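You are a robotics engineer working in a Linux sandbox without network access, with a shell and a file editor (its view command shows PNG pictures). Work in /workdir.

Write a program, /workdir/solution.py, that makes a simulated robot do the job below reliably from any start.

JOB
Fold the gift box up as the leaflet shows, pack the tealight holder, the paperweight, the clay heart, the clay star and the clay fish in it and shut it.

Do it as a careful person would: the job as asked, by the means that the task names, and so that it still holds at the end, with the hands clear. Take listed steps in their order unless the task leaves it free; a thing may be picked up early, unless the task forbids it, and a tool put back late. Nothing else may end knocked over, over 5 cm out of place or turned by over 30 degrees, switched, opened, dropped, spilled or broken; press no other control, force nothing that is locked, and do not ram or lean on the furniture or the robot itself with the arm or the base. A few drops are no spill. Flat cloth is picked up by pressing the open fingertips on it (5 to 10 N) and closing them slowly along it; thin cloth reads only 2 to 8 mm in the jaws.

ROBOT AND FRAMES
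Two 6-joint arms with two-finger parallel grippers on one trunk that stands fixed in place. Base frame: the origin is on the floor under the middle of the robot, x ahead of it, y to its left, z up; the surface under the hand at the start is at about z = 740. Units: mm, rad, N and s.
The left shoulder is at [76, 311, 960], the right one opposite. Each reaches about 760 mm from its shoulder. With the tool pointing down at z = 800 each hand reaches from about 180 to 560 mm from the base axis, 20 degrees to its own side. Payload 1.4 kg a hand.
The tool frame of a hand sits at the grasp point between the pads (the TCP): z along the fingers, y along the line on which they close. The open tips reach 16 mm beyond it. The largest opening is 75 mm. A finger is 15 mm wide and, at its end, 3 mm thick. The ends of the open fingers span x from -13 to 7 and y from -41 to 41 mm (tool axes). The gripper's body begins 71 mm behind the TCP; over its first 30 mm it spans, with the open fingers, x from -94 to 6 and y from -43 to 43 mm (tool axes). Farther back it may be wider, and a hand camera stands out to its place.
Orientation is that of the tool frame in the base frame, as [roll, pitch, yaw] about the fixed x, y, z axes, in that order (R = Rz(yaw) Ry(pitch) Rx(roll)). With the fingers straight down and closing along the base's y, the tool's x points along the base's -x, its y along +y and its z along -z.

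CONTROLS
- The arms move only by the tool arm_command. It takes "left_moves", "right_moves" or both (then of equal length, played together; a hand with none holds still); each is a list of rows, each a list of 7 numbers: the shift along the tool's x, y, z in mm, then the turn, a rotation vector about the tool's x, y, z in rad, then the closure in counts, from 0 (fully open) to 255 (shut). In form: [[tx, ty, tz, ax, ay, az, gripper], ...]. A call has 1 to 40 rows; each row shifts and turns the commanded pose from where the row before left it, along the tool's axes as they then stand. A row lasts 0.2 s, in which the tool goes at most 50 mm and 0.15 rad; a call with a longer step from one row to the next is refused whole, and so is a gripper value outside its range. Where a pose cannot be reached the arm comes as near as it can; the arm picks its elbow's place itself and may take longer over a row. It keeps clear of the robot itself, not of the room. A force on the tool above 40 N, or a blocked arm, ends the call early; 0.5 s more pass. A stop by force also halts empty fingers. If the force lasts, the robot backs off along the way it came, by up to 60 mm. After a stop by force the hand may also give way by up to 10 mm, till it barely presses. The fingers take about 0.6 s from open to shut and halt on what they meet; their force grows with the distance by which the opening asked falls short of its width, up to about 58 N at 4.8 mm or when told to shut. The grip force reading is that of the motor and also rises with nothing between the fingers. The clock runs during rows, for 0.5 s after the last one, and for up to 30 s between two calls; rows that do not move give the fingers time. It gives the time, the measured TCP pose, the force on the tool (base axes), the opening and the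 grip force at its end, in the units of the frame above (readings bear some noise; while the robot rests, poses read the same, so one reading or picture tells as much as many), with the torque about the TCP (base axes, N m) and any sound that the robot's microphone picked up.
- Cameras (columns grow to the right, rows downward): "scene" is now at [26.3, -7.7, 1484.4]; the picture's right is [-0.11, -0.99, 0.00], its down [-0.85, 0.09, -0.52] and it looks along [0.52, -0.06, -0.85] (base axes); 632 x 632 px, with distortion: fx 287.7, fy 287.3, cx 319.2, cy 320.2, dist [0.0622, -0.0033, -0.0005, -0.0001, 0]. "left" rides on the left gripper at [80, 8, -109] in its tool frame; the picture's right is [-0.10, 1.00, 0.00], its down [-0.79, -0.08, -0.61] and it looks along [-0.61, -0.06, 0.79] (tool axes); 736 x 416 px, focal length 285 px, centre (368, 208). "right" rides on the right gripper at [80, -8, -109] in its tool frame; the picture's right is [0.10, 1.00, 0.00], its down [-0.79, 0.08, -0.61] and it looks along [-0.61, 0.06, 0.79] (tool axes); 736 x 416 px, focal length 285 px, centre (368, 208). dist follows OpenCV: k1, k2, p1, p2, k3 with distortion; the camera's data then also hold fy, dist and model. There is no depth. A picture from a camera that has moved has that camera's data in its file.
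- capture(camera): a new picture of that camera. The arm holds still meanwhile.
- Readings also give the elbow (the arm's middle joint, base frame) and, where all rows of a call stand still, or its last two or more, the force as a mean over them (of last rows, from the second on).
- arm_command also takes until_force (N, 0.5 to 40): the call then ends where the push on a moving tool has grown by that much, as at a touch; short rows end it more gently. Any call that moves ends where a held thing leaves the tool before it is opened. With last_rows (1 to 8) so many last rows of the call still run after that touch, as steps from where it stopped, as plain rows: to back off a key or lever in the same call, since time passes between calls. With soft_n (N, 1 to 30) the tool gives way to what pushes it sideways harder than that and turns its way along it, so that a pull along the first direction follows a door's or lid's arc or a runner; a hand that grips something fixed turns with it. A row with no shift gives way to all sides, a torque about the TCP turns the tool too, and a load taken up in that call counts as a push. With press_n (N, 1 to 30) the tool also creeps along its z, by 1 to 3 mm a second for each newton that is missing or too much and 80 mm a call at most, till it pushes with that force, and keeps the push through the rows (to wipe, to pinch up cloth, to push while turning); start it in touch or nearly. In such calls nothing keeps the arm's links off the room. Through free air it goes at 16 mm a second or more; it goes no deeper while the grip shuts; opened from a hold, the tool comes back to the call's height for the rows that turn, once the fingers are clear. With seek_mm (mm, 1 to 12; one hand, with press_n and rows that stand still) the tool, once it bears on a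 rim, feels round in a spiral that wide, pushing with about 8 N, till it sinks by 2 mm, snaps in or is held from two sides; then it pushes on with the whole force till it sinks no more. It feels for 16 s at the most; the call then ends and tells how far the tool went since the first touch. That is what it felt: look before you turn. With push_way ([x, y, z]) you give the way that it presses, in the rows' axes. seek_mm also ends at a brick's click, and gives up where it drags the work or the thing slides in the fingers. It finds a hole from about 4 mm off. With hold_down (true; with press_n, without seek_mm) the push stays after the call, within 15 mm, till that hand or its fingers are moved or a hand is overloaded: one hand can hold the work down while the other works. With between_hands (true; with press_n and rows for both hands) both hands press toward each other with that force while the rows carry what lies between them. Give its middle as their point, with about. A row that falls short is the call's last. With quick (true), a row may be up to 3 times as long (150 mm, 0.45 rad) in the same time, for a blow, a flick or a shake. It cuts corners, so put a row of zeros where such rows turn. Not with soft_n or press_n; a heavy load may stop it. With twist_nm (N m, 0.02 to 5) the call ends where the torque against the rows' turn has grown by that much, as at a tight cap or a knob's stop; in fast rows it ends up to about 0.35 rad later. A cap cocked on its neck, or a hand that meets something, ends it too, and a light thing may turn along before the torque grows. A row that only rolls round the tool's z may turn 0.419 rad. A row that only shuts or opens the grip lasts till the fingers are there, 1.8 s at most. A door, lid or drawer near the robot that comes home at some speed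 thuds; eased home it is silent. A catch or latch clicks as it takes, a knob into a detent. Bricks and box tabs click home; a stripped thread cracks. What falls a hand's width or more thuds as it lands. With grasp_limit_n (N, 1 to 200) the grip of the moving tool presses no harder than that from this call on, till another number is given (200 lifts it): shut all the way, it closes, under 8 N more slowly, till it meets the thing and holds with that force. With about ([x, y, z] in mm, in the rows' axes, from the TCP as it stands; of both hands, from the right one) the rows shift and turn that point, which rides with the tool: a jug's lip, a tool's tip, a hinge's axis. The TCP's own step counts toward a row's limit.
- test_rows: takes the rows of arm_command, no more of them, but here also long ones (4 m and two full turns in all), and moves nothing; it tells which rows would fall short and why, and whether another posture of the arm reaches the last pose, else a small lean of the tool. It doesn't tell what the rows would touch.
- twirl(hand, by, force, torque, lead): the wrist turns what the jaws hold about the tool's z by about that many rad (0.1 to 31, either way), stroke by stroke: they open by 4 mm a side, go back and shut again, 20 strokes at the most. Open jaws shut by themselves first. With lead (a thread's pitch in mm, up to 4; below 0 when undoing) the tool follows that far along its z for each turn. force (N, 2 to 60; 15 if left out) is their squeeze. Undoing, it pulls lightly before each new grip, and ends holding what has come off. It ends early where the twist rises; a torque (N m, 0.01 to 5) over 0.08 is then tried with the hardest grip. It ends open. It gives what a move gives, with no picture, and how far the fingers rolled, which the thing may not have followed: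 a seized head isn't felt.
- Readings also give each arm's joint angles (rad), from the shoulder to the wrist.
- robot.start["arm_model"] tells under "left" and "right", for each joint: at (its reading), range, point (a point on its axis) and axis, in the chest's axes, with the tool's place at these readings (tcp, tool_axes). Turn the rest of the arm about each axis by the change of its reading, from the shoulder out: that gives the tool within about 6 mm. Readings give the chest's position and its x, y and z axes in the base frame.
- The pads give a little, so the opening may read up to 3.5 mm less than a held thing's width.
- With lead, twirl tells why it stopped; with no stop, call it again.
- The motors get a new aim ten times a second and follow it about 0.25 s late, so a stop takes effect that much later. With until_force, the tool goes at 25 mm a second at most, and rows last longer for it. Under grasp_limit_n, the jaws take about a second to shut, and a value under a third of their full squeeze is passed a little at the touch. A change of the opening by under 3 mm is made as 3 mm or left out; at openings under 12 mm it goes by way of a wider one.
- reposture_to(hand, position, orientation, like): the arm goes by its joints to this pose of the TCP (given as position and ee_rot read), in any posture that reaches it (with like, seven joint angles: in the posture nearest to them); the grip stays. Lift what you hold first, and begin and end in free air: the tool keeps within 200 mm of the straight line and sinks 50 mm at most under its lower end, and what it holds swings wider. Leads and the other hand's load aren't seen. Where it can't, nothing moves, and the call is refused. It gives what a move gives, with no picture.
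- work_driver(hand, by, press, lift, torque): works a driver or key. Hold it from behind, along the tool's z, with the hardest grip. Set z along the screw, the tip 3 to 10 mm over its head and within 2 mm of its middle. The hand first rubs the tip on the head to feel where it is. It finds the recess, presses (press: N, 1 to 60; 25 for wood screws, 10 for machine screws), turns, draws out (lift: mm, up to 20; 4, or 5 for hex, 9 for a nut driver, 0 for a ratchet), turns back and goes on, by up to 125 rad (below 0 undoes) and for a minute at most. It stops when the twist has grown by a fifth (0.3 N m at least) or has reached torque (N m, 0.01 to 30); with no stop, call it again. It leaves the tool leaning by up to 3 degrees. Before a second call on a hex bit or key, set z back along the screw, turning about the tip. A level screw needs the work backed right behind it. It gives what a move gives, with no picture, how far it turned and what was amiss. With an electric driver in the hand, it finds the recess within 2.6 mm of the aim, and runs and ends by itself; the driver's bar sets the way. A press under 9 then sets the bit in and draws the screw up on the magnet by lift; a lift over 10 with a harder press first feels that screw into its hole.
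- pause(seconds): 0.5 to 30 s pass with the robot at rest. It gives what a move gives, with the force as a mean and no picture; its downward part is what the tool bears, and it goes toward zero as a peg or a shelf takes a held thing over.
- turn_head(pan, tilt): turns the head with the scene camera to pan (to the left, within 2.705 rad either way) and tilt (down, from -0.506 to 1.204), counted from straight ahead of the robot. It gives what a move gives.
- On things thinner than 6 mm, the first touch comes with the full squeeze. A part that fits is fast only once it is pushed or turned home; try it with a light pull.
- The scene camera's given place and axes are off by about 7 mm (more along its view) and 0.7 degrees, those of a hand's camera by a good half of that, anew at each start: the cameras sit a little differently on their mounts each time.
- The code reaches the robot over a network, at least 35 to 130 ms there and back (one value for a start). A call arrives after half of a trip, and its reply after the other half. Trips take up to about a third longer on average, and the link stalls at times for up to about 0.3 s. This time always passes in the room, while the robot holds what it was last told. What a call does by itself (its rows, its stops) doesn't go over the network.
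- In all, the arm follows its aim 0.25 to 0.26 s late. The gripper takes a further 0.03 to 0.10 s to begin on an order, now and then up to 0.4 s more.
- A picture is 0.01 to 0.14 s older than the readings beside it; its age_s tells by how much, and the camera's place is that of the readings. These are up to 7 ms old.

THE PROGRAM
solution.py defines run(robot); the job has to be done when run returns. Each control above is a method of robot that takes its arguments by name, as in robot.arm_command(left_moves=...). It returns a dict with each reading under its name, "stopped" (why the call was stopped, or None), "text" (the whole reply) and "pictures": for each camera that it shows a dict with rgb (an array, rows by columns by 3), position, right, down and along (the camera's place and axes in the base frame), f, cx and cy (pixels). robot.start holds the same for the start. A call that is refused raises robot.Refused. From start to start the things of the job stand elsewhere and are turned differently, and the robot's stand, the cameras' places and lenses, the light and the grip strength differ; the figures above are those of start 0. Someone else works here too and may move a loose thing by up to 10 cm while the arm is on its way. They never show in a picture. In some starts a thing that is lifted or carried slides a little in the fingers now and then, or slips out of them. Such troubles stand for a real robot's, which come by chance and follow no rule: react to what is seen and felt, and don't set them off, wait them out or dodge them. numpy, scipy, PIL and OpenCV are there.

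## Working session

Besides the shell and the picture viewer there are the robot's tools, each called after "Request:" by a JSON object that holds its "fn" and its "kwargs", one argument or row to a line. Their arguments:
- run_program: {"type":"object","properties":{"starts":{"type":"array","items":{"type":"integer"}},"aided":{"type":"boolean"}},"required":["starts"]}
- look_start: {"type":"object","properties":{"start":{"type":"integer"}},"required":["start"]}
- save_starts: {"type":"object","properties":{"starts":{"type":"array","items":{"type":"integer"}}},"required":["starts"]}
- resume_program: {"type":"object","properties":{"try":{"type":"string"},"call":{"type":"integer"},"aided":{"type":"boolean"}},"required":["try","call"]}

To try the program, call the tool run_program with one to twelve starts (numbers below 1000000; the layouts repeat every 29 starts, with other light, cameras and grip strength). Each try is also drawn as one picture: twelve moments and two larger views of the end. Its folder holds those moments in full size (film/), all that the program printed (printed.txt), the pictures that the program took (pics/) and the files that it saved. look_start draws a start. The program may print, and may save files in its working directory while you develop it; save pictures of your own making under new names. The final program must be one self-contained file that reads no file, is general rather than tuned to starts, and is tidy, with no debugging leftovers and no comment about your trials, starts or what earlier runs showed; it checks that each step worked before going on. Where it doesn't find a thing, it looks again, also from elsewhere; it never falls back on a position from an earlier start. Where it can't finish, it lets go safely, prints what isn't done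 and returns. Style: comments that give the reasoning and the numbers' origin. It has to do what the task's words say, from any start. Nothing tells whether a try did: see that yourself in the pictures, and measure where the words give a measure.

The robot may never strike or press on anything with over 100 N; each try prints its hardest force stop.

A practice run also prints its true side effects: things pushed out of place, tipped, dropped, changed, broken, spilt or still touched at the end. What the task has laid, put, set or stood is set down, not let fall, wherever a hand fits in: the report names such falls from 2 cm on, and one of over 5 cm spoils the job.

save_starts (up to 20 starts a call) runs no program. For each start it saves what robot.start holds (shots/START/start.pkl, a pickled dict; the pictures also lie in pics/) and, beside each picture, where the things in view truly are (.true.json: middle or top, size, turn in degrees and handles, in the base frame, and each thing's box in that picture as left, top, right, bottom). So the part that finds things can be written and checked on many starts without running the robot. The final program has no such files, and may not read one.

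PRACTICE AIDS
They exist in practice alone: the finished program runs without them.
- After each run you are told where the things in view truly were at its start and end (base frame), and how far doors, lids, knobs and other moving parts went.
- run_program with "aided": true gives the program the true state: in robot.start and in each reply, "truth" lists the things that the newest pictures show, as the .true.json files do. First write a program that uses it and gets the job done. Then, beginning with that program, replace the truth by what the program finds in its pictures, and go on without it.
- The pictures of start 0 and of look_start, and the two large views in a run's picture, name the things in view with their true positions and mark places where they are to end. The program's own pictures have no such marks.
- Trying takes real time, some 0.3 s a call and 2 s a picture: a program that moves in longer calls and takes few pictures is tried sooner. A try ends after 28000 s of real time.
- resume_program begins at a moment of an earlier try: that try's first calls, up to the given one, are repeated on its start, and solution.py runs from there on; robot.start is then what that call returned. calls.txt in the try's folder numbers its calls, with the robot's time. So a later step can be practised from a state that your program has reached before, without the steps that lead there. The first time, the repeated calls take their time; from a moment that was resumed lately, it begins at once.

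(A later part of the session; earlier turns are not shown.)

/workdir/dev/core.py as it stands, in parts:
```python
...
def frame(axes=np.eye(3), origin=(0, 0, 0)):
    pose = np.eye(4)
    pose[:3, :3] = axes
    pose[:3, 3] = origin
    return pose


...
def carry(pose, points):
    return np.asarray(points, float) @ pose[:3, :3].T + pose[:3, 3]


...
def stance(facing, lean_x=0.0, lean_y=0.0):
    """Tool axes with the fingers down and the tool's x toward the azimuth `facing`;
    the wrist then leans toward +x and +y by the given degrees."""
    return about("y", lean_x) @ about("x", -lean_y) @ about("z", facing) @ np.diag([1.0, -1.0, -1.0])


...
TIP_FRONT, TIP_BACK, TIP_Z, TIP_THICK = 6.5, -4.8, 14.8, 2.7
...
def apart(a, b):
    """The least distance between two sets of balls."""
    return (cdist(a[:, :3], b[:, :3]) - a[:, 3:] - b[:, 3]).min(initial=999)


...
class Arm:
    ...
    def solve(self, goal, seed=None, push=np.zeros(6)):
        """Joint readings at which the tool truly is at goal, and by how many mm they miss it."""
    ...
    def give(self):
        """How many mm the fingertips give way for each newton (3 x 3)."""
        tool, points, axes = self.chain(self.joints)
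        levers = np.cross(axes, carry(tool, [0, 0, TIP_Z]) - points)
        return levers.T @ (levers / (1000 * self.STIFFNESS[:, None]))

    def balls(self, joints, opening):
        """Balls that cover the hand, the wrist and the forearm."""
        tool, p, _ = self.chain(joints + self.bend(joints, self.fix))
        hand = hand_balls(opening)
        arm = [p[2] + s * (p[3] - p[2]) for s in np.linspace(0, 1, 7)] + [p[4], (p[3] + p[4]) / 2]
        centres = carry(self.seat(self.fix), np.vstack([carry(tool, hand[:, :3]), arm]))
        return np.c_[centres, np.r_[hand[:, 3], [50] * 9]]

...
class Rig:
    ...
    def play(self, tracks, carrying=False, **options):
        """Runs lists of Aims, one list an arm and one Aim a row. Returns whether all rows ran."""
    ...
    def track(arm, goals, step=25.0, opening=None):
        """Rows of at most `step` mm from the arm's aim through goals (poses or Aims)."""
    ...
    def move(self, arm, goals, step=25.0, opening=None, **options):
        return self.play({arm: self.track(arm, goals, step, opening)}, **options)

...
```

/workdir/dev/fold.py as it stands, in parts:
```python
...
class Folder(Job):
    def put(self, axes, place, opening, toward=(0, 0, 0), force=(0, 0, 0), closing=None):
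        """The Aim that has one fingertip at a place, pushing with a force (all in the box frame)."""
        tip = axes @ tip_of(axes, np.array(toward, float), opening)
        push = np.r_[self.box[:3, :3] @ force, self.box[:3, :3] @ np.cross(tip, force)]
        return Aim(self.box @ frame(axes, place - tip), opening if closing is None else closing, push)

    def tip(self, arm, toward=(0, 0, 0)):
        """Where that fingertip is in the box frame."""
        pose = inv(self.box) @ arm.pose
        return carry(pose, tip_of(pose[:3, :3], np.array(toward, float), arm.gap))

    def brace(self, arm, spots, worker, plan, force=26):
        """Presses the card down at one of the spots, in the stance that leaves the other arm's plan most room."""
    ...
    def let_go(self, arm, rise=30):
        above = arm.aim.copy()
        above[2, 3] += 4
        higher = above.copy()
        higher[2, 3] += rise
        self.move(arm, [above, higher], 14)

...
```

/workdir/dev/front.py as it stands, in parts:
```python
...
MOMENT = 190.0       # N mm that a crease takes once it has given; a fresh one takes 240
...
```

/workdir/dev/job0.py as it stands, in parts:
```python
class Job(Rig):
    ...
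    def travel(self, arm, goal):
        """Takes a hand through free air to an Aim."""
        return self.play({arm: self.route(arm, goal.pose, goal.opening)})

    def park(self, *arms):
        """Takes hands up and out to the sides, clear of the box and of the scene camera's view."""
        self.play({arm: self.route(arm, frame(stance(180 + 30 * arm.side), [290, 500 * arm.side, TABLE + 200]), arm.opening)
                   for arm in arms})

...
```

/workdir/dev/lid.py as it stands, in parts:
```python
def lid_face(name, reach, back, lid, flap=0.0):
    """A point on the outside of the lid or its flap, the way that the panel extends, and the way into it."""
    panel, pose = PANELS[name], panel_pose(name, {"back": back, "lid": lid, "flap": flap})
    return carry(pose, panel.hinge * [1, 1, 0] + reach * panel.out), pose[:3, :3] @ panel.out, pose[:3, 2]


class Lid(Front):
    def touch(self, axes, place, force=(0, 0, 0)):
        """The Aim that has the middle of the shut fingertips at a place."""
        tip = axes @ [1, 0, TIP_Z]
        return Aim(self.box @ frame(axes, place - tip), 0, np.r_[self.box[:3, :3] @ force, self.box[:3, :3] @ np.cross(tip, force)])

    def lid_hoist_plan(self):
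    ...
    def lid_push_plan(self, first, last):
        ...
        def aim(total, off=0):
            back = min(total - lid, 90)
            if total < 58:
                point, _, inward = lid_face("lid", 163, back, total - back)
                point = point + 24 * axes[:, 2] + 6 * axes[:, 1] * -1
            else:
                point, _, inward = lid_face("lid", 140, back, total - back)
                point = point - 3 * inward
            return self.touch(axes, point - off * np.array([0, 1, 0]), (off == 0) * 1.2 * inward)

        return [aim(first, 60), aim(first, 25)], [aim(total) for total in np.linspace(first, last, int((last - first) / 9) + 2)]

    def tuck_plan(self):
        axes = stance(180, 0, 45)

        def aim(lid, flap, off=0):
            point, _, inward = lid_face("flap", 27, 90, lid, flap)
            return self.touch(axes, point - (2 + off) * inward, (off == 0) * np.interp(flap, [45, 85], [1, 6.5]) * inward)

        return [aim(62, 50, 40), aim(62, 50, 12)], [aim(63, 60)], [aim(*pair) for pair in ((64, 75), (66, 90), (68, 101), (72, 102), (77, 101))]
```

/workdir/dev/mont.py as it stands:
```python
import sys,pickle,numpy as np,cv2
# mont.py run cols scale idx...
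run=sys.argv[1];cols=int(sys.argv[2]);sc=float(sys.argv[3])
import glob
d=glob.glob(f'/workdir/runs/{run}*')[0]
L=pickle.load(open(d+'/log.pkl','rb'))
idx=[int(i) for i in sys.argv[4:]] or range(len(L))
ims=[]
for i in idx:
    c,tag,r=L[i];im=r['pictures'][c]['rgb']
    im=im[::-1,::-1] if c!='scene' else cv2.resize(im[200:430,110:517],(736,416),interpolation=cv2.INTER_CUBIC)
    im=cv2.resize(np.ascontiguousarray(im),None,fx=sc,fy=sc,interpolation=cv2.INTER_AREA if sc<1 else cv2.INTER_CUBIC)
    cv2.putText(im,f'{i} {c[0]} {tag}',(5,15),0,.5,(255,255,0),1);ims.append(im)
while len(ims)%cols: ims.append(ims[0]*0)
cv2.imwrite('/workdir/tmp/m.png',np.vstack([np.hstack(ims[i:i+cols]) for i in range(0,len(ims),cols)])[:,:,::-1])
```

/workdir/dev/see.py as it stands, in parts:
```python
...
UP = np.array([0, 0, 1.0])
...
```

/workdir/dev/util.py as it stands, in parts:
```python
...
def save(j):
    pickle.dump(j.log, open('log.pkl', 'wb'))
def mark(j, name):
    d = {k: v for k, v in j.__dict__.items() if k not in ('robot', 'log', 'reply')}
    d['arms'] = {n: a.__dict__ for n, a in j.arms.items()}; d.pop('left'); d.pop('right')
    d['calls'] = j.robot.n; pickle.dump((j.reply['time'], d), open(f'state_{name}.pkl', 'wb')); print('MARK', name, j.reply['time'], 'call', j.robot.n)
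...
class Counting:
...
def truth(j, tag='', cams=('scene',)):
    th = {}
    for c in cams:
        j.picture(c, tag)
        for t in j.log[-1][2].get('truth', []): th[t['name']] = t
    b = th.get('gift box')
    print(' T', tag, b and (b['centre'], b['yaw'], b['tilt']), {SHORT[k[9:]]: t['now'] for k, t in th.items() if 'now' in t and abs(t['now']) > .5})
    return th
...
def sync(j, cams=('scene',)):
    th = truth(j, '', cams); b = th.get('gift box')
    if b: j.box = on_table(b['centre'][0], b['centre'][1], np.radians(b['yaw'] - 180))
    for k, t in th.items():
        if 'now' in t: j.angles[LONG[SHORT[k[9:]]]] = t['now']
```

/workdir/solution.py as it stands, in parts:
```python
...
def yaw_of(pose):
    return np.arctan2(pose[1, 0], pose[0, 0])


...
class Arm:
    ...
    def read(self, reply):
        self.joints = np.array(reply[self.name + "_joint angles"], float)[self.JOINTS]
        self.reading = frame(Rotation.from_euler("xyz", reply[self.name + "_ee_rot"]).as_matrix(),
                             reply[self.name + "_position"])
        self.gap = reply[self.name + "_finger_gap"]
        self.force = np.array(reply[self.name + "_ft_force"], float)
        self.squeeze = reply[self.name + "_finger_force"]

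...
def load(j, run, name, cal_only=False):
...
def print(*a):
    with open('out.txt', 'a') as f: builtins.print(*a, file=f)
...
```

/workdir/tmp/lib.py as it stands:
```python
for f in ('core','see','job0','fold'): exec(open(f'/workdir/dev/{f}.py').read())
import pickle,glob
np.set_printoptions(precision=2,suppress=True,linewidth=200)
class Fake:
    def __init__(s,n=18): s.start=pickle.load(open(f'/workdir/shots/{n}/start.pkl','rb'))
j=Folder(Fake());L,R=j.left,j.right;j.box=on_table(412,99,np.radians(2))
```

```bash
cd /workdir && dev/o | sed "s/'\(iw\|fw\|top\|ffe\|nfe\)': [0-9.-]*,\? \?//g; s/'//g" | cut -c1-220
```

```text
14:44
brace 38 (0, 20) (-60, 0, 25, array([ 42.,  46.,  57., 171.,  43.]))
 T  ([396.0, 45.0, 741.0], -179.0, 0) {flap: 48.9, fs: 89.8, ns: 89.8, fbe: 88.8, nbe: 93.3}
 T pushed ([395.0, 45.0, 741.0], -179.0, 0) {flap: 37.0, lid: 16.3, fs: 89.8, ns: 89.8, bw: 90.5, nw: 99.0, fwg: 97.6, nbe: 93.3}
     L [-1.9 22.1  1. ] R [ -8.  -40.6 185.3]
41.48708400508339
 T  ([395.0, 45.0, 742.0], -179.0, 0) {flap: 39.0, fs: 89.8, ns: 89.8, lid: 3.8, fbe: 88.9, nbe: 93.3, bw: 40.3, nw: 99.0}
 T  ([395.0, 45.0, 742.0], -179.0, 0) {flap: 39.0, nw: 99.0, lid: 3.8, fwg: 97.6}
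MARK back 1291.5 call 471
 T 45 ([395.0, 46.0, 742.0], -179.0, 0) {flap: 45.6, lid: 40.2, nw: 99.0, fs: 89.8, ns: 89.8, bw: 90.5, nbe: 93.3, fwg: 97.6}
     L [-0.7 84.6 50.1] R [ -7.7   9.8 157.1]
 T 62 ([395.0, 48.0, 741.0], -179.0, 0) {flap: 45.6, lid: 57.4, nw: 99.0, fwg: 97.6, ns: 89.8, fs: 89.8, bw: 90.5}
     L [  2.5 101.9 156.8] R [ -7.7  36.7 125.1]
 T meet ([393.0, 38.0, 741.0], -179.0, 0) {flap: 55.3, lid: 63.2, nw: 99.0, fs: 89.8, ns: 89.8, bw: 90.5}
     L [  0.9  85.8 111.7] R [ -7.2  36.4 125.1]
 T blocked ([393.0, 39.0, 741.0], -179.0, 0) {flap: 57.8, bw: 90.5, lid: 62.9, nw: 99.0, fs: 89.8, ns: 89.8}
     L [  0.8  85.9 111.7] R [ -5.9 -87.9  41.5]
MARK blocked 1324.7 call 492
 T tuck ([393.0, 41.0, 741.0], -179.0, 0) {flap: 73.6, bw: 90.5, lid: 63.4, nw: 99.0, fs: 89.8, ns: 89.8}
     L [  0.3  82.4 103.1] R [ -5.7 -85.4  41.2]
 T tuck ([393.0, 43.0, 741.0], -179.0, 0) {flap: 96.5, bw: 90.5, lid: 63.8, nw: 99.0, fs: 89.8, ns: 89.8}
     L [ 0.9 75.1 96.1] R [ -6.1 -83.3  42.8]
 T tuck ([393.0, 43.0, 741.0], -179.0, 0) {flap: 110.1, bw: 90.4, lid: 63.6, nw: 99.0, fs: 89.8, ns: 89.8}
     L [ 0.4 68.5 94.4] R [ -6.2 -83.2  42.9]
 T tuck ([393.0, 44.0, 741.0], -179.0, 0) {flap: 115.7, bw: 90.5, lid: 65.9, nw: 99.0, fs: 89.8, ns: 89.8}
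     L [ 1.5 68.3 85.3] R [ -6.4 -82.4  43.7]
 T tuck ([391.0, 87.0, 742.0], -178.0, 0) {bw: 52.8, lid: 34.2, fbe: 88.9, fs: 89.8, fwg: 97.6, nw: 98.9, nbe: 93.3}
     L [ 1.2 64.1 74. ] R [ -9.4 -72.6  49.2]
MARK tucked 1332.5 call 512
 T eased ([391.0, 88.0, 742.0], -178.0, 0) {bw: 48.2, lid: 34.2, fbe: 88.9, nbe: 93.3, fs: 89.8, fwg: 97.6, nw: 98.9, ns: 89.8}
     L [ 1.3 87.  65.3] R [ -7.1 -83.8  41.8]
 T above ([391.0, 88.0, 742.0], -178.0, 0) {bw: 48.2, lid: 34.2, fbe: 88.9, nbe: 93.3, fwg: 97.6, nw: 98.9, fs: 89.8, ns: 89.8}
     L [  1.8  69.5 109.7] R [ -6.6 -84.7  42. ]
 T pressed ([391.0, 88.0, 742.0], -178.0, 0) {bw: 48.2, lid: 34.2, fbe: 88.9, nbe: 93.3, fs: 89.8, ns: 89.8, fwg: 97.6, nw: 98.9}
     L [-0.2 76.2 44.6] R [ -6.7 -84.7  41.9]
 T L off ([391.0, 88.0, 742.0], -178.0, 0) {bw: 48.2, lid: 34.2, fbe: 88.9, nbe: 93.3, fwg: 97.6, nw: 98.9, fs: 89.8, ns: 89.8}
     L [  0.3  71.3 104.5] R [ -6.7 -84.9  41.9]
 T end ([391.0, 88.0, 742.0], -178.0, 0) {ns: 89.8}
     L [-95.7 459.3 181.5] R [-110.7 -544.4  167.5]
 T later ([391.0, 88.0, 742.0], -178.0, 0) {ns: 89.8}
     L [-95.9 459.1 181.5] R [-111.  -544.9  168.1]
```

```bash
cd /workdir && cat > tmp/t5.py <<'EOF'
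exec(open('/workdir/tmp/lib.py').read())
t,d=pickle.load(open(glob.glob('/workdir/runs/007*/state_cal.pkl')[0],'rb'))
print(d['box'][:3,3],np.degrees(yaw_of(d['box'])))
for n,a in d['arms'].items(): print(n,np.degrees(a['fix'][:6]),a['fix'][6:9],np.degrees(a['fix'][9:12]),a['fix'][12:15],np.degrees(a['fix'][15:18]),a['fix'][18:24]*1e3,a['fix'][24:]*1e3)
EOF
python3 tmp/t5.py; cat runs/007*/printed.txt | head -40; tail -25 runs/007*/solution.py
```

```text
[410.65 104.95 740.  ] 1.5949469217061094
left [0.13 0.07 0.01 5.23 1.14 2.12] [21.54  4.41 -6.21] [-0.05 -0.73 -0.05] [ 2.74  2.14 -2.25] [-0.03 -0.05 -0.02] [-0.    0.61  0.5   4.53  2.58  0.  ] [-0.    0.01  0.    2.37  2.52  0.41]
right [ 0.15  0.03  0.43  2.48  1.63 -0.29] [10.75 10.33 -2.9 ] [ 0.33 -0.63  0.05] [-1.88  4.93  4.7 ] [-0.17 -0.2  -0.42] [0.   0.43 0.43 4.37 3.01 0.  ] [-0.    0.    0.03  2.26  2.34 -0.02]
[410.7 105.  740. ] 1.5949469217061094
left 259 0.13 [10.7  8.  11. ]
left 179 0.11 [-0.9 -0.9 -0.3]
left 254 0.12 [ 1.  -1.  -1.1]
left 248 0.19 [ 1.1 -1.  -2. ]
left 245 0.17 [-1.1  0.3 -0.7]
left 149 0.18 [0.  0.  0.5]
left 190 0.11 [-2.6  1.2 -1. ]
left 179 0.14 [-1.2  0.  -0.3]
left 139 0.19 [-0.5  0.3 -0.8]
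left 122 0.2 [ 0.3  1.3 -0.5]
[0.9 0.8 1.  1.7 0.5 0.6 0.7 0.7 0.5 1. ] [0.1 0.1 0.  5.2 1.1 2.1] [21.5  4.4 -6.2] [ 2.7  2.1 -2.3]
right 181 0.12 [9.5 7.9 3.6]
right 231 0.16 [-7.2  5.4 -0.8]
right 151 0.13 [-2.4 -2.8 -1.1]
right 108 0.13 [ 1.3  0.7 -0.5]
right 122 0.17 [-0.1 -0.4 -0.2]
right 99 0.19 [ 1.1 -0.4 -0.5]
right 225 0.16 [ 1.  -1.   0.3]
right 199 0.11 [ 0.4 -1.3  0.6]
right 143 0.11 [ 0.9 -0.3 -0.1]
right 242 0.14 [ 0.1 -0.5 -0.6]
[0.7 1.4 1.  0.4 0.6 0.7 1.4 1.1 0.5 0.8] [ 0.1  0.   0.4  2.5  1.6 -0.3] [10.8 10.3 -2.9] [-1.9  4.9  4.7]
MARK cal 95.2 call 47
   hold r aim [ -0. -65.  12.] is [  1.9 -63.2  14.5] rot [ 0.3 -0.  -0.3] F [-0.6 -0.2 -0.2] gap 0.0
   hold r aim [ -0. -65.   6.] is [  1.6 -64.1   8.6] rot [ 0.2  0.1 -0.3] F [ 0.6 -0.1  1.1] gap 0.0
   hold r aim [ -0. -65.   3.] is [  0.9 -63.7   4.7] rot [ 0.2  0.1 -0.2] F [-4.5 -2.8  2.1] gap 0.0
   hold r aim [ -0. -65.   0.] is [  1.1 -63.3   4. ] rot [ 0.3 -0.  -0.2] F [-3.3 -2.3  3.1] gap 0.0
   hold r aim [ -0. -65.  -3.] is [  0.3 -63.    3.4] rot [ 0.3 -0.  -0.1] F [-1.8 -2.1  4.8] gap 0.0
   hold r aim [ -0. -65.  -6.] is [  0.7 -63.2   3.3] rot [ 0.3 -0.  -0.2] F [-2.1 -1.8  3.7] gap 0.0
   hold r aim [ -0. -65. -10.] is [  1.  -63.1   3.1] rot [ 0.5  0.  -0.1] F [-1.7 -2.1  5.1] gap 0.0
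   hold r aim [ -0. -65. -15.] is [  0.4 -62.    2.6] rot [ 0.8  0.3 -0.1] F [-1.7 -2.7  7.5] gap 0.0
   hold r aim [ -0. -65. -20.] is [  0.8 -61.5   2.3] rot [ 1.3  0.6 -0.1] F [-4.1 -4.2  8.5] gap 0.0
    l aim [-155.   60.   10.] is [-153.5   61.    11.9] rot [-0.3 -0.2  0.2] F [0.  0.2 2.6] gap 75.0
    l aim [-155.   60.    4.] is [-154.9   60.8    5.5] rot [-0.2 -0.1 -0. ] F [1.1 0.8 2.8] gap 75.0
    l aim [-155.   60.    1.] is [-154.2   60.4    2. ] rot [-0.2 -0.1 -0. ] F [-0.4  1.6  3.2] gap 75.0
    l aim [-155.   60.   -2.] is [-153.9   60.     0.6] rot [-0.2 -0.1 -0. ] F [-0.9  1.2  5.6] gap 74.8
    l aim [-155.   60.   -4.] is [-154.    60.1    0.2] rot [-0.2 -0.1 -0. ] F [-1.8  3.5  8.5] gap 74.8
    l aim [-151.   60.   -3.] is [-153.1   60.9    0.6] rot [ 0.1  0.4 -0. ] F [-1.7  0.8  2.5] gap 75.0
    l aim [-147.   60.   -3.] is [-152.4   61.7    0.2] rot [0.1 1.  0.2] F [-4.5  0.3  5.2] gap 75.0
    b = th.get('gift box')
    print(' T', tag, b and (b['centre'], b['yaw'], b['tilt']), {SHORT[k[9:]]: t['now'] for k, t in th.items() if 'now' in t and abs(t['now']) > .5})
    return th
def show(j, arm, tag='', pt=(0, 0, TIP_Z)):
    B = inv(j.box); pt = np.array(pt, float)
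    print('  ', tag, arm.name[0], 'aim', carry(B @ arm.aim, pt), 'is', carry(B @ arm.pose, pt), 'rot', np.degrees(turn_of(B @ arm.pose @ inv(B @ arm.aim))), 'F', B[:3, :3] @ arm.force, 'gap', arm.gap)
def at(j, axes, where, pt=(0, 0, TIP_Z)):
    return j.box @ frame(axes, np.array(where, float) - axes @ np.array(pt, float))
def run(robot):
    j=Job(Counting(robot));L,R=j.left,j.right
    j.survey();print(j.box[:3,3],np.degrees(yaw_of(j.box)))
    j.calibrate(j.left);j.calibrate(j.right)
    mark(j,'cal')
    H=stance(200,-5,-25);hp=(TIP_FRONT,0,TIP_Z)
    j.move(R,j.swing(R,at(j,H,(0,-65,60),hp),800),40,opening=0)
    for z in (12,6,3,0,-3,-6,-10,-15,-20):
        j.move(R,at(j,H,(0,-65,z),hp),10);show(j,R,'hold',hp)
    # near side: tool x = +Y, tool y = +X, so the finger at tool -y is the outer one
    A=stance(90,-12,15);p=(TIP_FRONT,-37.5,TIP_Z)
    j.move(L,j.swing(L,at(j,A,(-155,60,50),p),800),40)
    for x,z in ((-155,10),(-155,4),(-155,1),(-155,-2),(-155,-4),(-151,-3),(-147,-3),(-143,-3),(-139,-2),(-139,1),(-139,4),(-138,8),(-136,14),(-130,22)):
        j.move(L,at(j,A,(x,60,z),p),10);show(j,L,'',p)
        if x>-148: truth(j,f'{x},{z}',('left',))
    truth(j)
    save(j)
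```

```bash
cd /workdir
sed -i "s/if b: j.box = on_table(b\['centre'\]\[0\], b\['centre'\]\[1\], np.radians(b\['yaw'\] - 180))/if b: j.box = on_table(b['centre'][0] - 1.35, b['centre'][1] + 5.95, np.radians(b['yaw'] - 180))/" dev/util.py && grep -n "5.95" dev/util.py
python3 - <<'EOF'
s=open('/workdir/dev/lid.py').read()
i=s.index('    def tuck_plan')
s=s[:i]+'''    def straddle(self, lid, flap, off=0.0, reach=27.0):
        """The Aim that has one fingertip on the lid and the other on its flap, with the push that both creases take."""
        upper = lid_face("lid", 163.2 - reach, 90, lid)[0]
        lower, onward, inward = lid_face("flap", reach, 90, lid, flap)
        axes = stance(180, 0, lid + flap / 2 - 90)
        normal = MOMENT / reach * np.clip((flap - 45) / 40, 0, 1)
        drag = (MOMENT - normal * (reach + 163.2 * np.cos(np.radians(flap)))) / (163.2 * np.sin(np.radians(flap)))
        return self.put(axes, lower - off * axes[:, 2], np.linalg.norm(lower - upper), (0, 1, 0), (off == 0) * (normal * inward + drag * onward))
'''
open('/workdir/dev/lid.py','w').write(s)
EOF
cat > dev/e22.py <<'EOF'
def run(robot):
    j=Lid(Counting(robot));L,R=j.left,j.right;load(j,'055','ears');sync(j);j.loud=('bw','lid','flap','nw','fwg','box')
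    def s(tag):
        th=truth(j,tag,('scene','left','right'));print('     L',j.tip(L,(0,1,0)),L.gap,'R',j.tip(R),j.box[:2,3])
    take,hoist,drop=j.lid_hoist_plan();near,push=j.lid_push_plan(26,112)
    j.travel(R,take[0]);j.nearest=999;j.brace(L,[(0,20),(0,40)],R,take+hoist+push,16)
    j.move(R,take[1:],12,grasp_limit_n=30);j.move(R,hoist,12);j.take(j.robot.pause(seconds=3));j.move(R,drop,14)
    sync(j,('right','scene'));j.angles['lid']=4;near,push=j.lid_push_plan(17,112)
    j.travel(R,near[0]);j.move(R,near[1:],14);j.move(R,push,10);s('pushed');j.take(j.robot.pause(seconds=3))
    j.move(R,j.lid_push_plan(55,112)[1][::-1]+j.lid_push_plan(55,112)[0][::-1],20);print(j.nearest);j.let_go(L);sync(j,('left','right','scene'));j.park(L,R);sync(j);mark(j,'back')
    ax=stance(180,0,45);top=np.array([0,80.5,54.])
    j.travel(L,j.touch(ax,top+12*UP));j.move(L,[j.touch(ax,top),j.touch(ax,top,-14*UP)],8)
    near,push=j.lid_push_plan(max(50,j.angles['back']+j.angles['lid']),135)
    j.travel(R,near[0]);j.move(R,near[1:],14);j.move(R,push,10);s('45')
    j.move(L,[j.touch(ax,top+5*UP),j.touch(ax,top+[0,50,20]),j.touch(stance(180,0,30),top+[0,70,110])],14)
    j.lid_reach=100
    j.move(R,j.lid_push_plan(135,150)[1],10);s('60')
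    mark(j,'over')
    a=j.straddle(60,46,25);print('near',apart(L.balls(L.solve(a.pose)[0],a.opening),R.balls(R.joints,0)))
    j.move(L,[j.touch(stance(180,0,30),np.array([0,88,140.])),j.touch(stance(180,0,30),np.array([0,80,118.]),[0,-.5,-1.2])],8);s('meet')
    axr=stance(180,-15,-40);wall=np.array([0,-88-2,45.])
    j.move(R,[j.touch(axr,np.array([0,-20,170.])),j.touch(axr,np.array([0,-115,90.])),j.touch(axr,wall-[0,25,0]),j.touch(axr,wall,[0,1.5,0])],14);s('blocked');mark(j,'blocked')
    rest=j.touch(axr,wall);box=j.box
    extra=np.zeros(3)
    for lid,flap in ((63,58),(63,75),(64,90),(66,100),(70,102),(74,102),(78,100)):
        aim=j.straddle(lid,flap);aim=aim._replace(push=aim.push+np.r_[extra,0,0,0])
        f=max(1.5,-aim.push[:3]@box[:3,1])
        j.play({L:j.track(L,aim,4),R:j.track(R,rest._replace(push=j.touch(axr,wall,[0,f,0]).push),4)})
        dy=j.tip(R)[1]-(j.tip(R)[1]*0+wall[1]);j.box=j.box@frame(origin=[0,dy,0])
        miss=carry(j.straddle(lid,flap).pose,[0,0,TIP_Z])-carry(L.pose,[0,0,TIP_Z])
        extra=extra+.8*np.linalg.solve(L.give()+np.eye(3),miss);extra*=min(1,3/(np.linalg.norm(extra)+1e-9))
        s(f'tuck {lid} {flap} miss {miss} extra {extra}')
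    mark(j,'tucked')
    def press(lid,lean,opening,force): return j.put(stance(180,0,lean),lid_face('lid',136,90,lid)[0],opening,(0,-1,0),force*lid_face('lid',136,90,lid)[2])
    hold=rest._replace(push=j.touch(axr,wall,[0,1.5,0]).push)
    j.play({L:j.track(L,[press(78,28,45,3),press(79,18,60,3),press(80,8,75,3.5)],5),R:j.track(R,hold,4)});s('opened')
    j.move(L,[press(86,8,75,4)],5);s('86')
    j.move(L,[press(91,8,75,7)],5);s('91')
    j.take(j.robot.pause(seconds=5));j.let_go(L,50);s('L off');j.move(R,j.touch(axr,wall-[0,25,-20]),10);s('R off');j.park(L,R);s('end')
    j.take(j.robot.pause(seconds=20));s('later')
    save(j)
EOF
dev/mk.sh core.py see.py job0.py fold.py front.py lid.py util.py e22.py
```

```text
57:    if b: j.box = on_table(b['centre'][0] - 1.35, b['centre'][1] + 5.95, np.radians(b['yaw'] - 180))
```

Request:
{"fn": "resume_program", "kwargs": {
  "try": "055_start18",
  "call": 447,
  "aided": true
}}

```text
start 18: the program ran to its end; ended at 1384 s after 103 calls; force stops 0; side effects: none; picture: runs/057_start18/film.png
truly, at the start (base frame, mm): gift box middle [412.0, 99.0, 741.0], turned -178.0 degrees; tealight holder middle [312.0, -414.0, 749.0], turned 127.0 degrees; gift box inside top [412.0, 97.0, 743.0], turned -178.0 degrees; paperweight middle [535.0, -299.0, 749.0], turned -63.0 degrees; clay heart middle [388.0, 496.0, 748.0], turned 177.0 degrees; clay star middle [292.0, 346.0, 748.0], turned -171.0 degrees; clay fish middle [554.0, 331.0, 748.0], turned 111.0 degrees; gift box right lid wing middle [307.0, -127.0, 741.0], turned to 0.0 degrees (shut 90.0, open 0.0); gift box right back ear middle [294.0, -17.0, 741.0], turned to 0.0 degrees (shut 90.0, open 0.0); gift box lid middle [419.0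, -121.0, 741.0], turned to 0.0 degrees (shut 90.0, open 0.0); gift box back wall middle [416.0, -14.0, 741.0], turned to -0.0 degrees (shut 90.0, open 0.0); gift box lid flap middle [422.0, -223.0, 741.0], turned to 0.0 degrees (shut 90.0, open 0.0); gift box right side middle [290.0, 95.0, 741.0], turned to 0.0 degrees (shut 90.0, open 0.0); gift box left lid wing middle [531.0, -120.0, 741.0], turned to 0.0 degrees (shut 90.0, open 0.0); gift box left back ear middle [538.0, -9.0, 741.0], turned to 0.0 degrees (shut 90.0, open 0.0); gift box left side middle [534.0, 102.0, 741.0], turned to 0.0 degrees (shut 90.0, open 0.0)
truly, at the end (base frame, mm): gift box middle [388.0, 111.0, 742.0], turned 180.0 degrees; tealight holder middle [312.0, -414.0, 749.0], turned 127.0 degrees; gift box inside top [388.0, 110.0, 743.0], turned 180.0 degrees; paperweight middle [535.0, -299.0, 749.0], turned -63.0 degrees; clay heart middle [388.0, 496.0, 748.0], turned 177.0 degrees; clay star middle [292.0, 346.0, 748.0], turned -171.0 degrees; clay fish middle [554.0, 331.0, 748.0], turned 111.0 degrees; gift box wall top middle [389.0, 195.0, 792.0], turned to 94.9 degrees (shut 90.0, open 0.0); gift box front wall middle [389.0, 198.0, 767.0], turned to 89.5 degrees (shut 90.0, open 0.0); gift box inner wall middle [389.0, 191.0, 767.0], turned to 84.3 degrees (shut 90.0, open 0.0); gift box right side middle [292.0, 112.0, 767.0], turned to 89.8 degrees (shut 90.0, open 0.0)
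truly, parts that move: gift box right lid wing turns from 90 (shut) to 0 (open) degrees: 0 at the start, 0 to 99 on the way, 98.9 at the end; gift box right back ear turns from 90 (shut) to 0 (open) degrees: 0 at the start, 0 to 93.3 on the way, 89.1 at the end; gift box lid turns from 90 (shut) to 0 (open) degrees: 0 at the start, -2.1 to 60.6 on the way, 32.1 at the end; gift box back wall turns from 90 (shut) to 0 (open) degrees: -0 at the start, -0 to 90.5 on the way, 46.7 at the end; gift box lid flap turns from 90 (shut) to 0 (open) degrees: 0 at the start, 0 to 126.4 on the way, 68.8 at the end; gift box right side turns from 90 (shut) to 0 (open) degrees: 0 at the start, 0 to 89.8 on the way, 89.8 at the end; gift box left lid wing turns from 90 (shut) to 0 (open) degrees: 0 at the start, 0 to 97.7 on the way, 97.5 at the end; gift box left back ear turns from 90 (shut) to 0 (open) degrees: 0 at the start, 0 to 88.9 on the way, 88.6 at the end
```

```bash
cd /workdir && dev/o | sed "s/'\(iw\|fw\|top\|ffe\|nfe\|fs\|ns\)': [0-9.-]*,\? \?//g; s/'//g" | cut -c1-220
```

```text
14:51
 T  ([396.0, 45.0, 742.0], -179.0, 0) {flap: 48.3, nw: 99.0, fwg: 97.7}
brace 38 (0, 20) (-60, 0, 25, array([ 42.,  46.,  57., 171.,  43.]))
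 T  ([396.0, 45.0, 741.0], -179.0, 0) {flap: 48.9, fbe: 88.8, nbe: 93.3}
 T pushed ([396.0, 45.0, 741.0], -179.0, 0) {flap: 37.6, lid: 18.1, bw: 90.5, nw: 99.0, fwg: 97.6, nbe: 93.3}
     L [-0.3 21.8  0.8] 0.0 R [ -7.6 -42.4 184.1] [394.6  51. ]
41.91234860536605
 T  ([396.0, 45.0, 742.0], -179.0, 0) {flap: 39.0, lid: 5.6, fbe: 88.9, nbe: 93.3, bw: 40.5, nw: 99.0}
 T  ([396.0, 45.0, 742.0], -179.0, 0) {flap: 39.0, nw: 99.0, lid: 5.6, fwg: 97.6}
MARK back 1291.9 call 472
 T 45 ([395.0, 45.0, 743.0], -179.0, 1) {flap: 39.0, lid: 41.8, nw: 99.0, bw: 90.5, nbe: 93.3, fwg: 97.6}
     L [ 0.4 83.1 52.1] 0.0 R [ -7.5   8.7 156.3] [394.6  51. ]
 T 60 ([395.0, 53.0, 741.0], -179.0, 0) {lid: 56.1, flap: 39.1, nw: 99.0, fwg: 97.6, bw: 90.5, nbe: 93.3}
     L [  3.5 151.6 160.5] 0.0 R [ -7.5  34.5 128.5] [394.6  51. ]
MARK over 1317.2 call 485
near -24.2993045739617
 T meet ([395.0, 42.0, 741.0], -179.0, 0) {flap: 55.9, lid: 60.6, nw: 99.0, bw: 90.5}
     L [  1.4  82.1 118. ] 0.0 R [ -7.2  33.4 125.6] [394.6  51. ]
 T blocked ([395.0, 45.0, 741.0], -179.0, 0) {flap: 62.8, bw: 90.5, lid: 59.5, nw: 99.0, }
     L [  1.1  82.1 117.8] 0.0 R [ -4.3 -88.   41.4] [394.6  51. ]
MARK blocked 1325.5 call 493
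 T tuck 63 58 miss [ -1.3 -14.3  -3.9] extra [-0.2 -1.9 -1.3] ([395.0, 45.0, 741.0], -179.0, 0) {bw: 85.4, flap: 115.5, lid: 58.3, nw: 99.0, }
     L [  2.3  96.3 118.2] 47.5 R [ -3.7 -90.   39.2] [394.7  50.1]
 T tuck 63 75 miss [-0.7 -5.  -3.8] extra [-0.2 -2.2 -2. ] ([395.0, 45.0, 741.0], -179.0, 0) {bw: 82.1, flap: 126.4, lid: 60.6, nw: 99.0, fwg: 97.6}
     L [  1.6  82.4 111.1] 43.9 R [ -4.3 -90.   39.2] [394.7  49.5]
 T tuck 64 90 miss [-0.7 59.2 -2.2] extra [-0.2  2.9  0.9] ([388.0, 106.0, 742.0], 179.0, 0) {lid: 32.3, bw: 52.2, fbe: 88.7, nbe: 89.1, fwg: 97.5, nw: 98.9, flap: 68.8, }
     L [  0.1  12.9 100.4] 39.9 R [-13.  -90.   56.9] [394.2  77.9]
 T tuck 66 100 miss [0.9 2.1 1. ] extra [-0.1  2.8  1.1] ([388.0, 107.0, 742.0], 179.0, 0) {lid: 32.3, bw: 47.8, fbe: 88.7, nbe: 89.1, fwg: 97.5, nw: 98.9, }
     L [ 0.4 67.8 91. ] 36.9 R [ -7.  -90.   51.6] [394.4  67.6]
 T tuck 70 102 miss [-1.8 13.2 -5.5] extra [-0.2  2.9  0.7] ([388.0, 107.0, 742.0], 179.0, 0) {lid: 32.3, bw: 47.8, fbe: 88.7, nbe: 89.1, fwg: 97.5, nw: 98.9, }
     L [ 1.2 58.3 86. ] 36.9 R [ -7.6 -90.   51.5] [394.4  67.9]
 T tuck 74 102 miss [-0.6 12.8 -6.1] extra [-0.2  3.   0.4] ([388.0, 107.0, 742.0], 179.0, 0) {lid: 32.3, bw: 47.8, fbe: 88.7, nbe: 89.1, fwg: 97.5, nw: 98.9}
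     L [ 0.4 60.3 75.5] 36.9 R [ -7.6 -90.   51.4] [394.4  67.8]
 T tuck 78 100 miss [-0.2 12.3 -5.8] extra [-0.2  3.   0.2] ([388.0, 107.0, 742.0], 179.0, 0) {lid: 32.3, bw: 47.8, fbe: 88.7, nbe: 89.1, fwg: 97.5, nw: 98.9}
     L [ 0.3 62.3 64.4] 36.9 R [ -8.  -90.   51.2] [394.3  68.3]
MARK tucked 1339.7 call 521
 T opened ([388.0, 112.0, 742.0], 180.0, 0) {lid: 32.1, bw: 46.9, fbe: 88.6, nbe: 89.1, fwg: 97.5, nw: 98.9}
     L [ -0.4 131.9  59.2] 74.8 R [ -6.8 -96.9  47.1] [394.3  68.3]
 T 86 ([388.0, 112.0, 741.0], 180.0, 0) {lid: 32.1, bw: 46.9, fbe: 88.6, nbe: 89.1, fwg: 97.5, nw: 98.9}
     L [ -0.6 132.1  53. ] 74.8 R [ -6.8 -97.   47.1] [394.3  68.3]
 T 91 ([388.0, 112.0, 742.0], 180.0, 0) {lid: 32.1, bw: 46.9, fbe: 88.6, nbe: 89.1, fwg: 97.5, nw: 98.9}
     L [ -0.3 134.1  51.7] 74.7 R [ -6.8 -97.   47.1] [394.3  68.3]
 T L off ([388.0, 111.0, 742.0], 180.0, 0) {lid: 32.1, bw: 46.7, fbe: 88.6, nbe: 89.1, fwg: 97.5, nw: 98.9, }
     L [  1.2 127.1  91.2] 74.8 R [ -6.8 -97.1  47.1] [394.3  68.3]
 T R off ([388.0, 111.0, 742.0], 180.0, 0) {lid: 32.1, bw: 46.7, fwg: 97.5, fbe: 88.6, nw: 98.9, nbe: 89.1, }
     L [  1.3 127.1  91.1] 74.8 R [  -8.4 -112.1   60.6] [394.3  68.3]
 T end ([388.0, 111.0, 742.0], 180.0, 0) {}
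     L [-114.3  468.1  182.1] 74.8 R [-108.  -570.2  168.7] [394.3  68.3]
 T later ([388.0, 111.0, 742.0], 180.0, 0) {}
     L [-114.5  467.8  182. ] 74.8 R [-108.  -570.5  169.1] [394.3  68.3]
```

```bash
cd /workdir && python3 - <<'EOF'
s=open('/workdir/dev/lid.py').read()
s=s.replace('''                point, _, inward = lid_face("lid", 140, back, total - back)
                point = point - 3 * inward
            return self.touch(axes, point - off * np.array([0, 1, 0]), (off == 0) * 1.2 * inward)
''','''                reach = np.interp(total, [95, 125], [140, 100])
                point, _, inward = lid_face("lid", reach, back, total - back)
                point = point - 1.5 * inward
                inward = inward * 150 / reach
            return self.touch(axes, point - off * np.array([0, 1, 0]), (off == 0) * 1.2 * inward)
''')
s=s.replace('''        upper = lid_face("lid", 163.2 - reach, 90, lid)[0]
        lower, onward, inward = lid_face("flap", reach, 90, lid, flap)
        axes = stance(180, 0, lid + flap / 2 - 90)
        normal = MOMENT / reach * np.clip((flap - 45) / 40, 0, 1)
''','''        upper, _, down = lid_face("lid", 163.2 - 20, 90, lid)
        lower, onward, inward = lid_face("flap", reach, 90, lid, flap)
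        upper = upper - np.interp(flap, [50, 90], [9, 4]) * down
        axes = stance(180, 0, np.degrees(np.arctan2(upper[2] - lower[2], lower[1] - upper[1])))
        normal = MOMENT / reach * np.clip((flap - 35) / 55, 0, .9)
''')
open('/workdir/dev/lid.py','w').write(s)
s=open('/workdir/dev/e22.py').read()
a=s.index("    near,push=j.lid_push_plan(max(50");b=s.index("    mark(j,'tucked')")
s=s[:a]+'''    near,push=j.lid_push_plan(max(50,j.angles['back']+j.angles['lid']),140)
    j.travel(R,near[0]);j.move(R,near[1:],14);j.move(R,push,10);s('50');j.nearest=999
    a=j.straddle(48,40,25)
    j.move(L,[j.touch(ax,top+5*UP),j.touch(ax,top+[0,45,20]),j.touch(stance(180,0,25),top+[0,60,120])._replace(opening=a.opening),a],16);s('hover')
    j.move(L,[j.straddle(48,42),j.straddle(56,50)],7);s('meet');print(j.nearest)
    axr=stance(180,-15,-40);wall=np.array([0,-88-2,47.])
    j.move(R,[j.touch(axr,np.array([0,-60,135.])),j.touch(axr,np.array([0,-115,90.])),j.touch(axr,wall-[0,25,0]),j.touch(axr,wall,[0,1.5,0])],14);s('blocked');mark(j,'blocked')
    rest=j.touch(axr,wall);box=j.box
    extra=np.zeros(3)
    for lid,flap in ((59,62),(61,75),(63,88),(65,98),(68,102),(71,102),(74,102),(78,100)):
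        aim=j.straddle(lid,flap);aim=aim._replace(push=aim.push+np.r_[extra,0,0,0])
        f=max(1.5,-aim.push[:3]@box[:3,1])
        j.play({L:j.track(L,aim,4),R:j.track(R,rest._replace(push=j.touch(axr,wall,[0,f,0]).push),4)})
        dy=j.tip(R)[1]-wall[1];j.box=j.box@frame(origin=[0,dy,0])
        miss=carry(j.straddle(lid,flap).pose,[0,0,TIP_Z])-carry(L.pose,[0,0,TIP_Z])
        extra=extra+.8*np.linalg.solve(L.give()+np.eye(3),miss);extra*=min(1,3/(np.linalg.norm(extra)+1e-9))
        s(f'tuck {lid} {flap} miss {miss} extra {extra}')
'''+s[b:]
open('/workdir/dev/e22.py','w').write(s)
EOF
dev/mk.sh core.py see.py job0.py fold.py front.py lid.py util.py e22.py
```

```text
(no output)
```

Request:
{"fn": "resume_program", "kwargs": {
  "try": "055_start18",
  "call": 447,
  "aided": true
}}

```text
start 18: the program ran to its end; ended at 1382 s after 106 calls; force stops 0; side effects: none; picture: runs/058_start18/film.png
truly, at the start (base frame, mm): gift box middle [412.0, 99.0, 741.0], turned -178.0 degrees; tealight holder middle [312.0, -414.0, 749.0], turned 127.0 degrees; gift box inside top [412.0, 97.0, 743.0], turned -178.0 degrees; paperweight middle [535.0, -299.0, 749.0], turned -63.0 degrees; clay heart middle [388.0, 496.0, 748.0], turned 177.0 degrees; clay star middle [292.0, 346.0, 748.0], turned -171.0 degrees; clay fish middle [554.0, 331.0, 748.0], turned 111.0 degrees; gift box right lid wing middle [307.0, -127.0, 741.0], turned to 0.0 degrees (shut 90.0, open 0.0); gift box right back ear middle [294.0, -17.0, 741.0], turned to 0.0 degrees (shut 90.0, open 0.0); gift box lid middle [419.0, -121.0, 741.0], turned to 0.0 degrees (shut 90.0, open 0.0); gift box back wall middle [416.0, -14.0, 741.0], turned to -0.0 degrees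 (shut 90.0, open 0.0); gift box lid flap middle [422.0, -223.0, 741.0], turned to 0.0 degrees (shut 90.0, open 0.0); gift box right side middle [290.0, 95.0, 741.0], turned to 0.0 degrees (shut 90.0, open 0.0); gift box left lid wing middle [531.0, -120.0, 741.0], turned to 0.0 degrees (shut 90.0, open 0.0); gift box left back ear middle [538.0, -9.0, 741.0], turned to 0.0 degrees (shut 90.0, open 0.0); gift box left side middle [534.0, 102.0, 741.0], turned to 0.0 degrees (shut 90.0, open 0.0)
truly, at the end (base frame, mm): tealight holder middle [312.0, -414.0, 749.0], turned 127.0 degrees; paperweight middle [535.0, -299.0, 749.0], turned -63.0 degrees; clay heart middle [388.0, 496.0, 748.0], turned 177.0 degrees; clay star middle [292.0, 346.0, 748.0], turned -171.0 degrees; clay fish middle [554.0, 331.0, 748.0], turned 111.0 degrees; gift box wall top middle [391.0, 145.0, 792.0], turned to 94.9 degrees (shut 90.0, open 0.0); gift box front wall middle [390.0, 149.0, 767.0], turned to 89.5 degrees (shut 90.0, open 0.0); gift box inner wall middle [391.0, 142.0, 767.0], turned to 84.3 degrees (shut 90.0, open 0.0)
truly, parts that move: gift box right lid wing turns from 90 (shut) to 0 (open) degrees: 0 at the start, 0 to 99 on the way, 98.4 at the end; gift box right back ear turns from 90 (shut) to 0 (open) degrees: 0 at the start, 0 to 93.3 on the way, 93.3 at the end; gift box lid turns from 90 (shut) to 0 (open) degrees: 0 at the start, -0.7 to 94.6 on the way, 94.6 at the end; gift box back wall turns from 90 (shut) to 0 (open) degrees: -0 at the start, -0 to 90.5 on the way, 87.7 at the end; gift box lid flap turns from 90 (shut) to 0 (open) degrees: 0 at the start, 0 to 99.2 on the way, 85.1 at the end; gift box right side turns from 90 (shut) to 0 (open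) degrees: 0 at the start, 0 to 89.8 on the way, 89.8 at the end; gift box left lid wing turns from 90 (shut) to 0 (open) degrees: 0 at the start, 0 to 97.7 on the way, 97.6 at the end; gift box left back ear turns from 90 (shut) to 0 (open) degrees: 0 at the start, 0 to 90.1 on the way, 90.1 at the end
```

```bash
cd /workdir && dev/o | sed "s/'\(iw\|fw\|top\|ffe\|nfe\|fs\|ns\)': [0-9.-]*,\? \?//g; s/'//g" | cut -c1-220 | tail -n +9
```

```text
 T  ([395.0, 45.0, 741.0], -179.0, 0) {flap: 46.7, nw: 99.0, lid: 6.3, fwg: 97.6}
MARK back 1293.1 call 472
 T 50 ([395.0, 45.0, 741.0], -179.0, 0) {lid: 47.7, flap: 46.7, nw: 99.0, fwg: 97.6, bw: 90.5, }
     L [-0.6 83.1 52.2] 0.0 R [ -5.7  -7.6 123. ] [393.6  51. ]
 T hover ([395.0, 46.0, 741.0], -179.0, 0) {lid: 47.8, flap: 46.7, nw: 99.0, fwg: 97.6, bw: 90.5, nbe: 93.3, fbe: 90.1, }
     L [  1.   60.1 189.3] 48.9 R [ -5.9  -7.7 122.9] [393.6  51. ]
 T meet ([395.0, 43.0, 741.0], -179.0, 0) {flap: 55.9, lid: 55.9, nw: 99.0, bw: 90.5, }
     L [  1.3  73.7 134.6] 49.0 R [ -6.6  -8.1 122.7] [393.6  51. ]
0.7214299751601416
 T blocked ([395.0, 46.0, 741.0], -179.0, 0) {flap: 61.1, bw: 90.5, lid: 55.0, nw: 98.9, }
     L [  1.4  74.2 134.5] 49.0 R [ -7.7 -87.6  45.1] [393.6  51. ]
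MARK blocked 1324.5 call 492
 T tuck 59 62 miss [-0.5  5.   2.7] extra [-0.1  0.9  0.9] ([395.0, 48.0, 741.0], -179.0, 0) {flap: 73.1, bw: 90.5, lid: 58.1, nw: 98.9, }
     L [  1.9  71.8 121. ] 46.2 R [ -7.6 -90.   45.9] [393.6  55.5]
 T tuck 61 75 miss [-0.4  2.6  0.6] extra [-0.1  1.4  1.3] ([395.0, 49.0, 741.0], -179.0, 0) {flap: 77.8, bw: 90.5, lid: 60.4, nw: 98.9, }
     L [  1.   73.  112.2] 43.4 R [ -7.6 -90.   45.9] [393.6  55.8]
 T tuck 63 88 miss [-0.3  2.8 -1.7] extra [-0.1  1.8  1.2] ([395.0, 49.0, 741.0], -179.0, 0) {flap: 88.0, bw: 90.5, lid: 61.9, nw: 98.9, }
     L [  0.5  70.1 104.9] 39.6 R [ -7.7 -90.   46.1] [393.6  55.8]
 T tuck 65 98 miss [-0.4  1.4 -2.2] extra [-0.1  1.9  0.8] ([395.0, 49.0, 741.0], -179.0, 0) {flap: 95.5, bw: 90.5, lid: 63.9, nw: 98.9, }
     L [ 1.  68.8 97.8] 36.8 R [ -7.6 -90.   46.1] [393.6  56. ]
 T tuck 68 102 miss [-0.1  0.2 -1.9] extra [-0.1  1.7  0.4] ([395.0, 49.0, 741.0], -179.0, 0) {flap: 96.6, bw: 90.5, lid: 67.0, nw: 98.9, }
     L [ 0.5 70.7 88.5] 36.8 R [ -7.6 -90.   46. ] [393.6  55.8]
 T tuck 71 102 miss [-0.   1.4 -0.9] extra [-0.1  2.   0.4] ([395.0, 49.0, 741.0], -179.0, 0) {flap: 98.6, bw: 90.5, lid: 70.2, nw: 98.9, }
     L [ 0.4 71.2 79.3] 36.8 R [ -7.7 -90.   46.2] [393.6  56.3]
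 T tuck 74 102 miss [-0.1  1.2 -0.9] extra [-0.1  2.2  0.3] ([395.0, 49.0, 741.0], -179.0, 0) {flap: 99.2, bw: 90.5, lid: 73.0, nw: 98.9, }
     L [ 0.6 72.5 70.9] 36.8 R [ -7.6 -90.   46.2] [393.6  56.3]
 T tuck 78 100 miss [-0.3  1.5 -3.1] extra [-0.1  2.3 -0.1] ([395.0, 49.0, 741.0], -179.0, 0) {flap: 98.6, bw: 90.5, lid: 76.2, nw: 98.9, }
     L [ 0.7 73.7 62. ] 36.8 R [ -7.6 -90.   46.2] [393.6  56.3]
MARK tucked 1337.3 call 524
 T opened ([394.0, 62.0, 741.0], -178.0, 0) {flap: 91.4, bw: 87.0, lid: 85.7, nw: 98.7, }
     L [ -0.2 130.   63.1] 75.0 R [ -6.7 -90.6  46.5] [393.6  56.3]
 T 86 ([394.0, 62.0, 741.0], -178.0, 0) {flap: 88.4, bw: 87.4, lid: 91.0, nw: 98.5, }
     L [  0.6 132.   49.4] 74.8 R [ -6.7 -90.6  46.5] [393.6  56.3]
 T 91 ([393.0, 63.0, 741.0], -178.0, 0) {flap: 85.1, bw: 87.7, lid: 94.6, nw: 98.4, }
     L [ -0.2 132.5  39.9] 74.8 R [ -6.7 -90.5  46.5] [393.6  56.3]
 T L off ([393.0, 62.0, 742.0], -178.0, 0) {bw: 87.7, flap: 85.1, lid: 94.6, nw: 98.4, }
     L [ -0.2 126.3  92.7] 74.8 R [ -6.7 -90.2  46.7] [393.6  56.3]
 T R off ([393.0, 62.0, 742.0], -178.0, 0) {bw: 87.7, flap: 85.1, lid: 94.6, nw: 98.4, }
     L [  0.3 126.7  93. ] 74.8 R [  -5.9 -111.9   61.1] [393.6  56.3]
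 T end ([393.0, 62.0, 742.0], -178.0, 0) {flap: 85.1}
     L [-110.1  477.2  182.5] 74.8 R [-106.4 -558.3  167.6] [393.6  56.3]
 T later None {}
     L [-110.4  477.   182.6] 74.8 R [-106.4 -558.7  168. ] [393.6  56.3]
```

```bash
cd /workdir
python3 - <<'EOF'
import cv2
im=cv2.imread('/workdir/runs/058_start18/film.png');print(im.shape)
h,w=im.shape[:2];cv2.imwrite('/workdir/tmp/m.png',im[int(h*.55):])
EOF
```

```text
(1000, 1280, 3)
```

View /workdir/tmp/m.png

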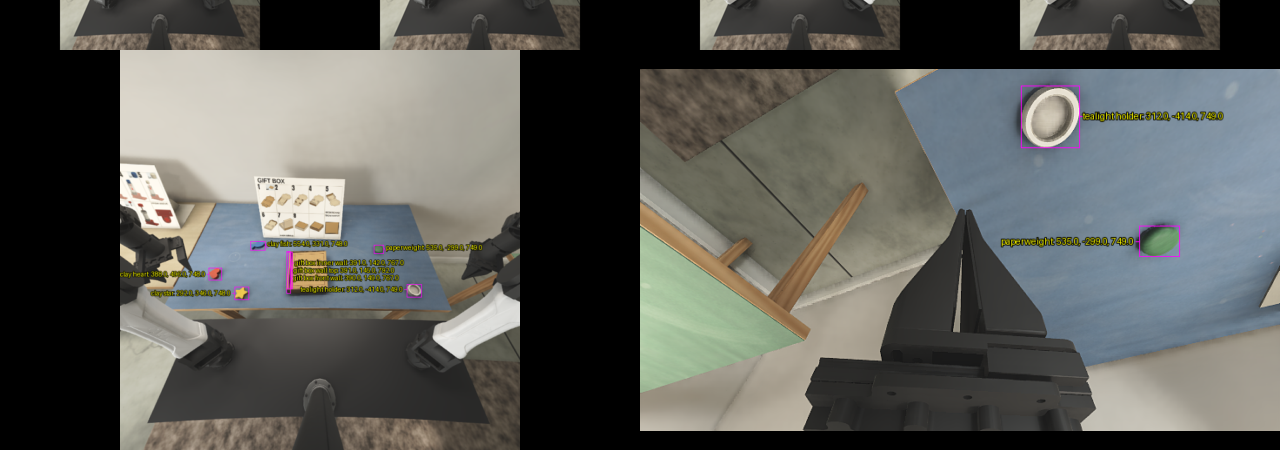

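```bash
cd /workdir && nproc && free -g | head -2 && python3 - <<'EOF'
import pickle
L=pickle.load(open('/workdir/runs/058_start18/log.pkl','rb'))
print([(i,c[0],t[:6]) for i,(c,t,r) in enumerate(L)][:14],len(L))
EOF
python3 dev/mont.py 058 2 0.9 0 1 6 9
```

```text
2
               total        used        free      shared  buff/cache   available
Mem:               3           0           3           0           0           3
[(0, 's', ''), (1, 'r', ''), (2, 's', ''), (3, 's', 'pushed'), (4, 'l', 'pushed'), (5, 'r', 'pushed'), (6, 'l', ''), (7, 'r', ''), (8, 's', ''), (9, 's', ''), (10, 's', '50'), (11, 'l', '50'), (12, 'r', '50'), (13, 's', 'hover')] 67
```

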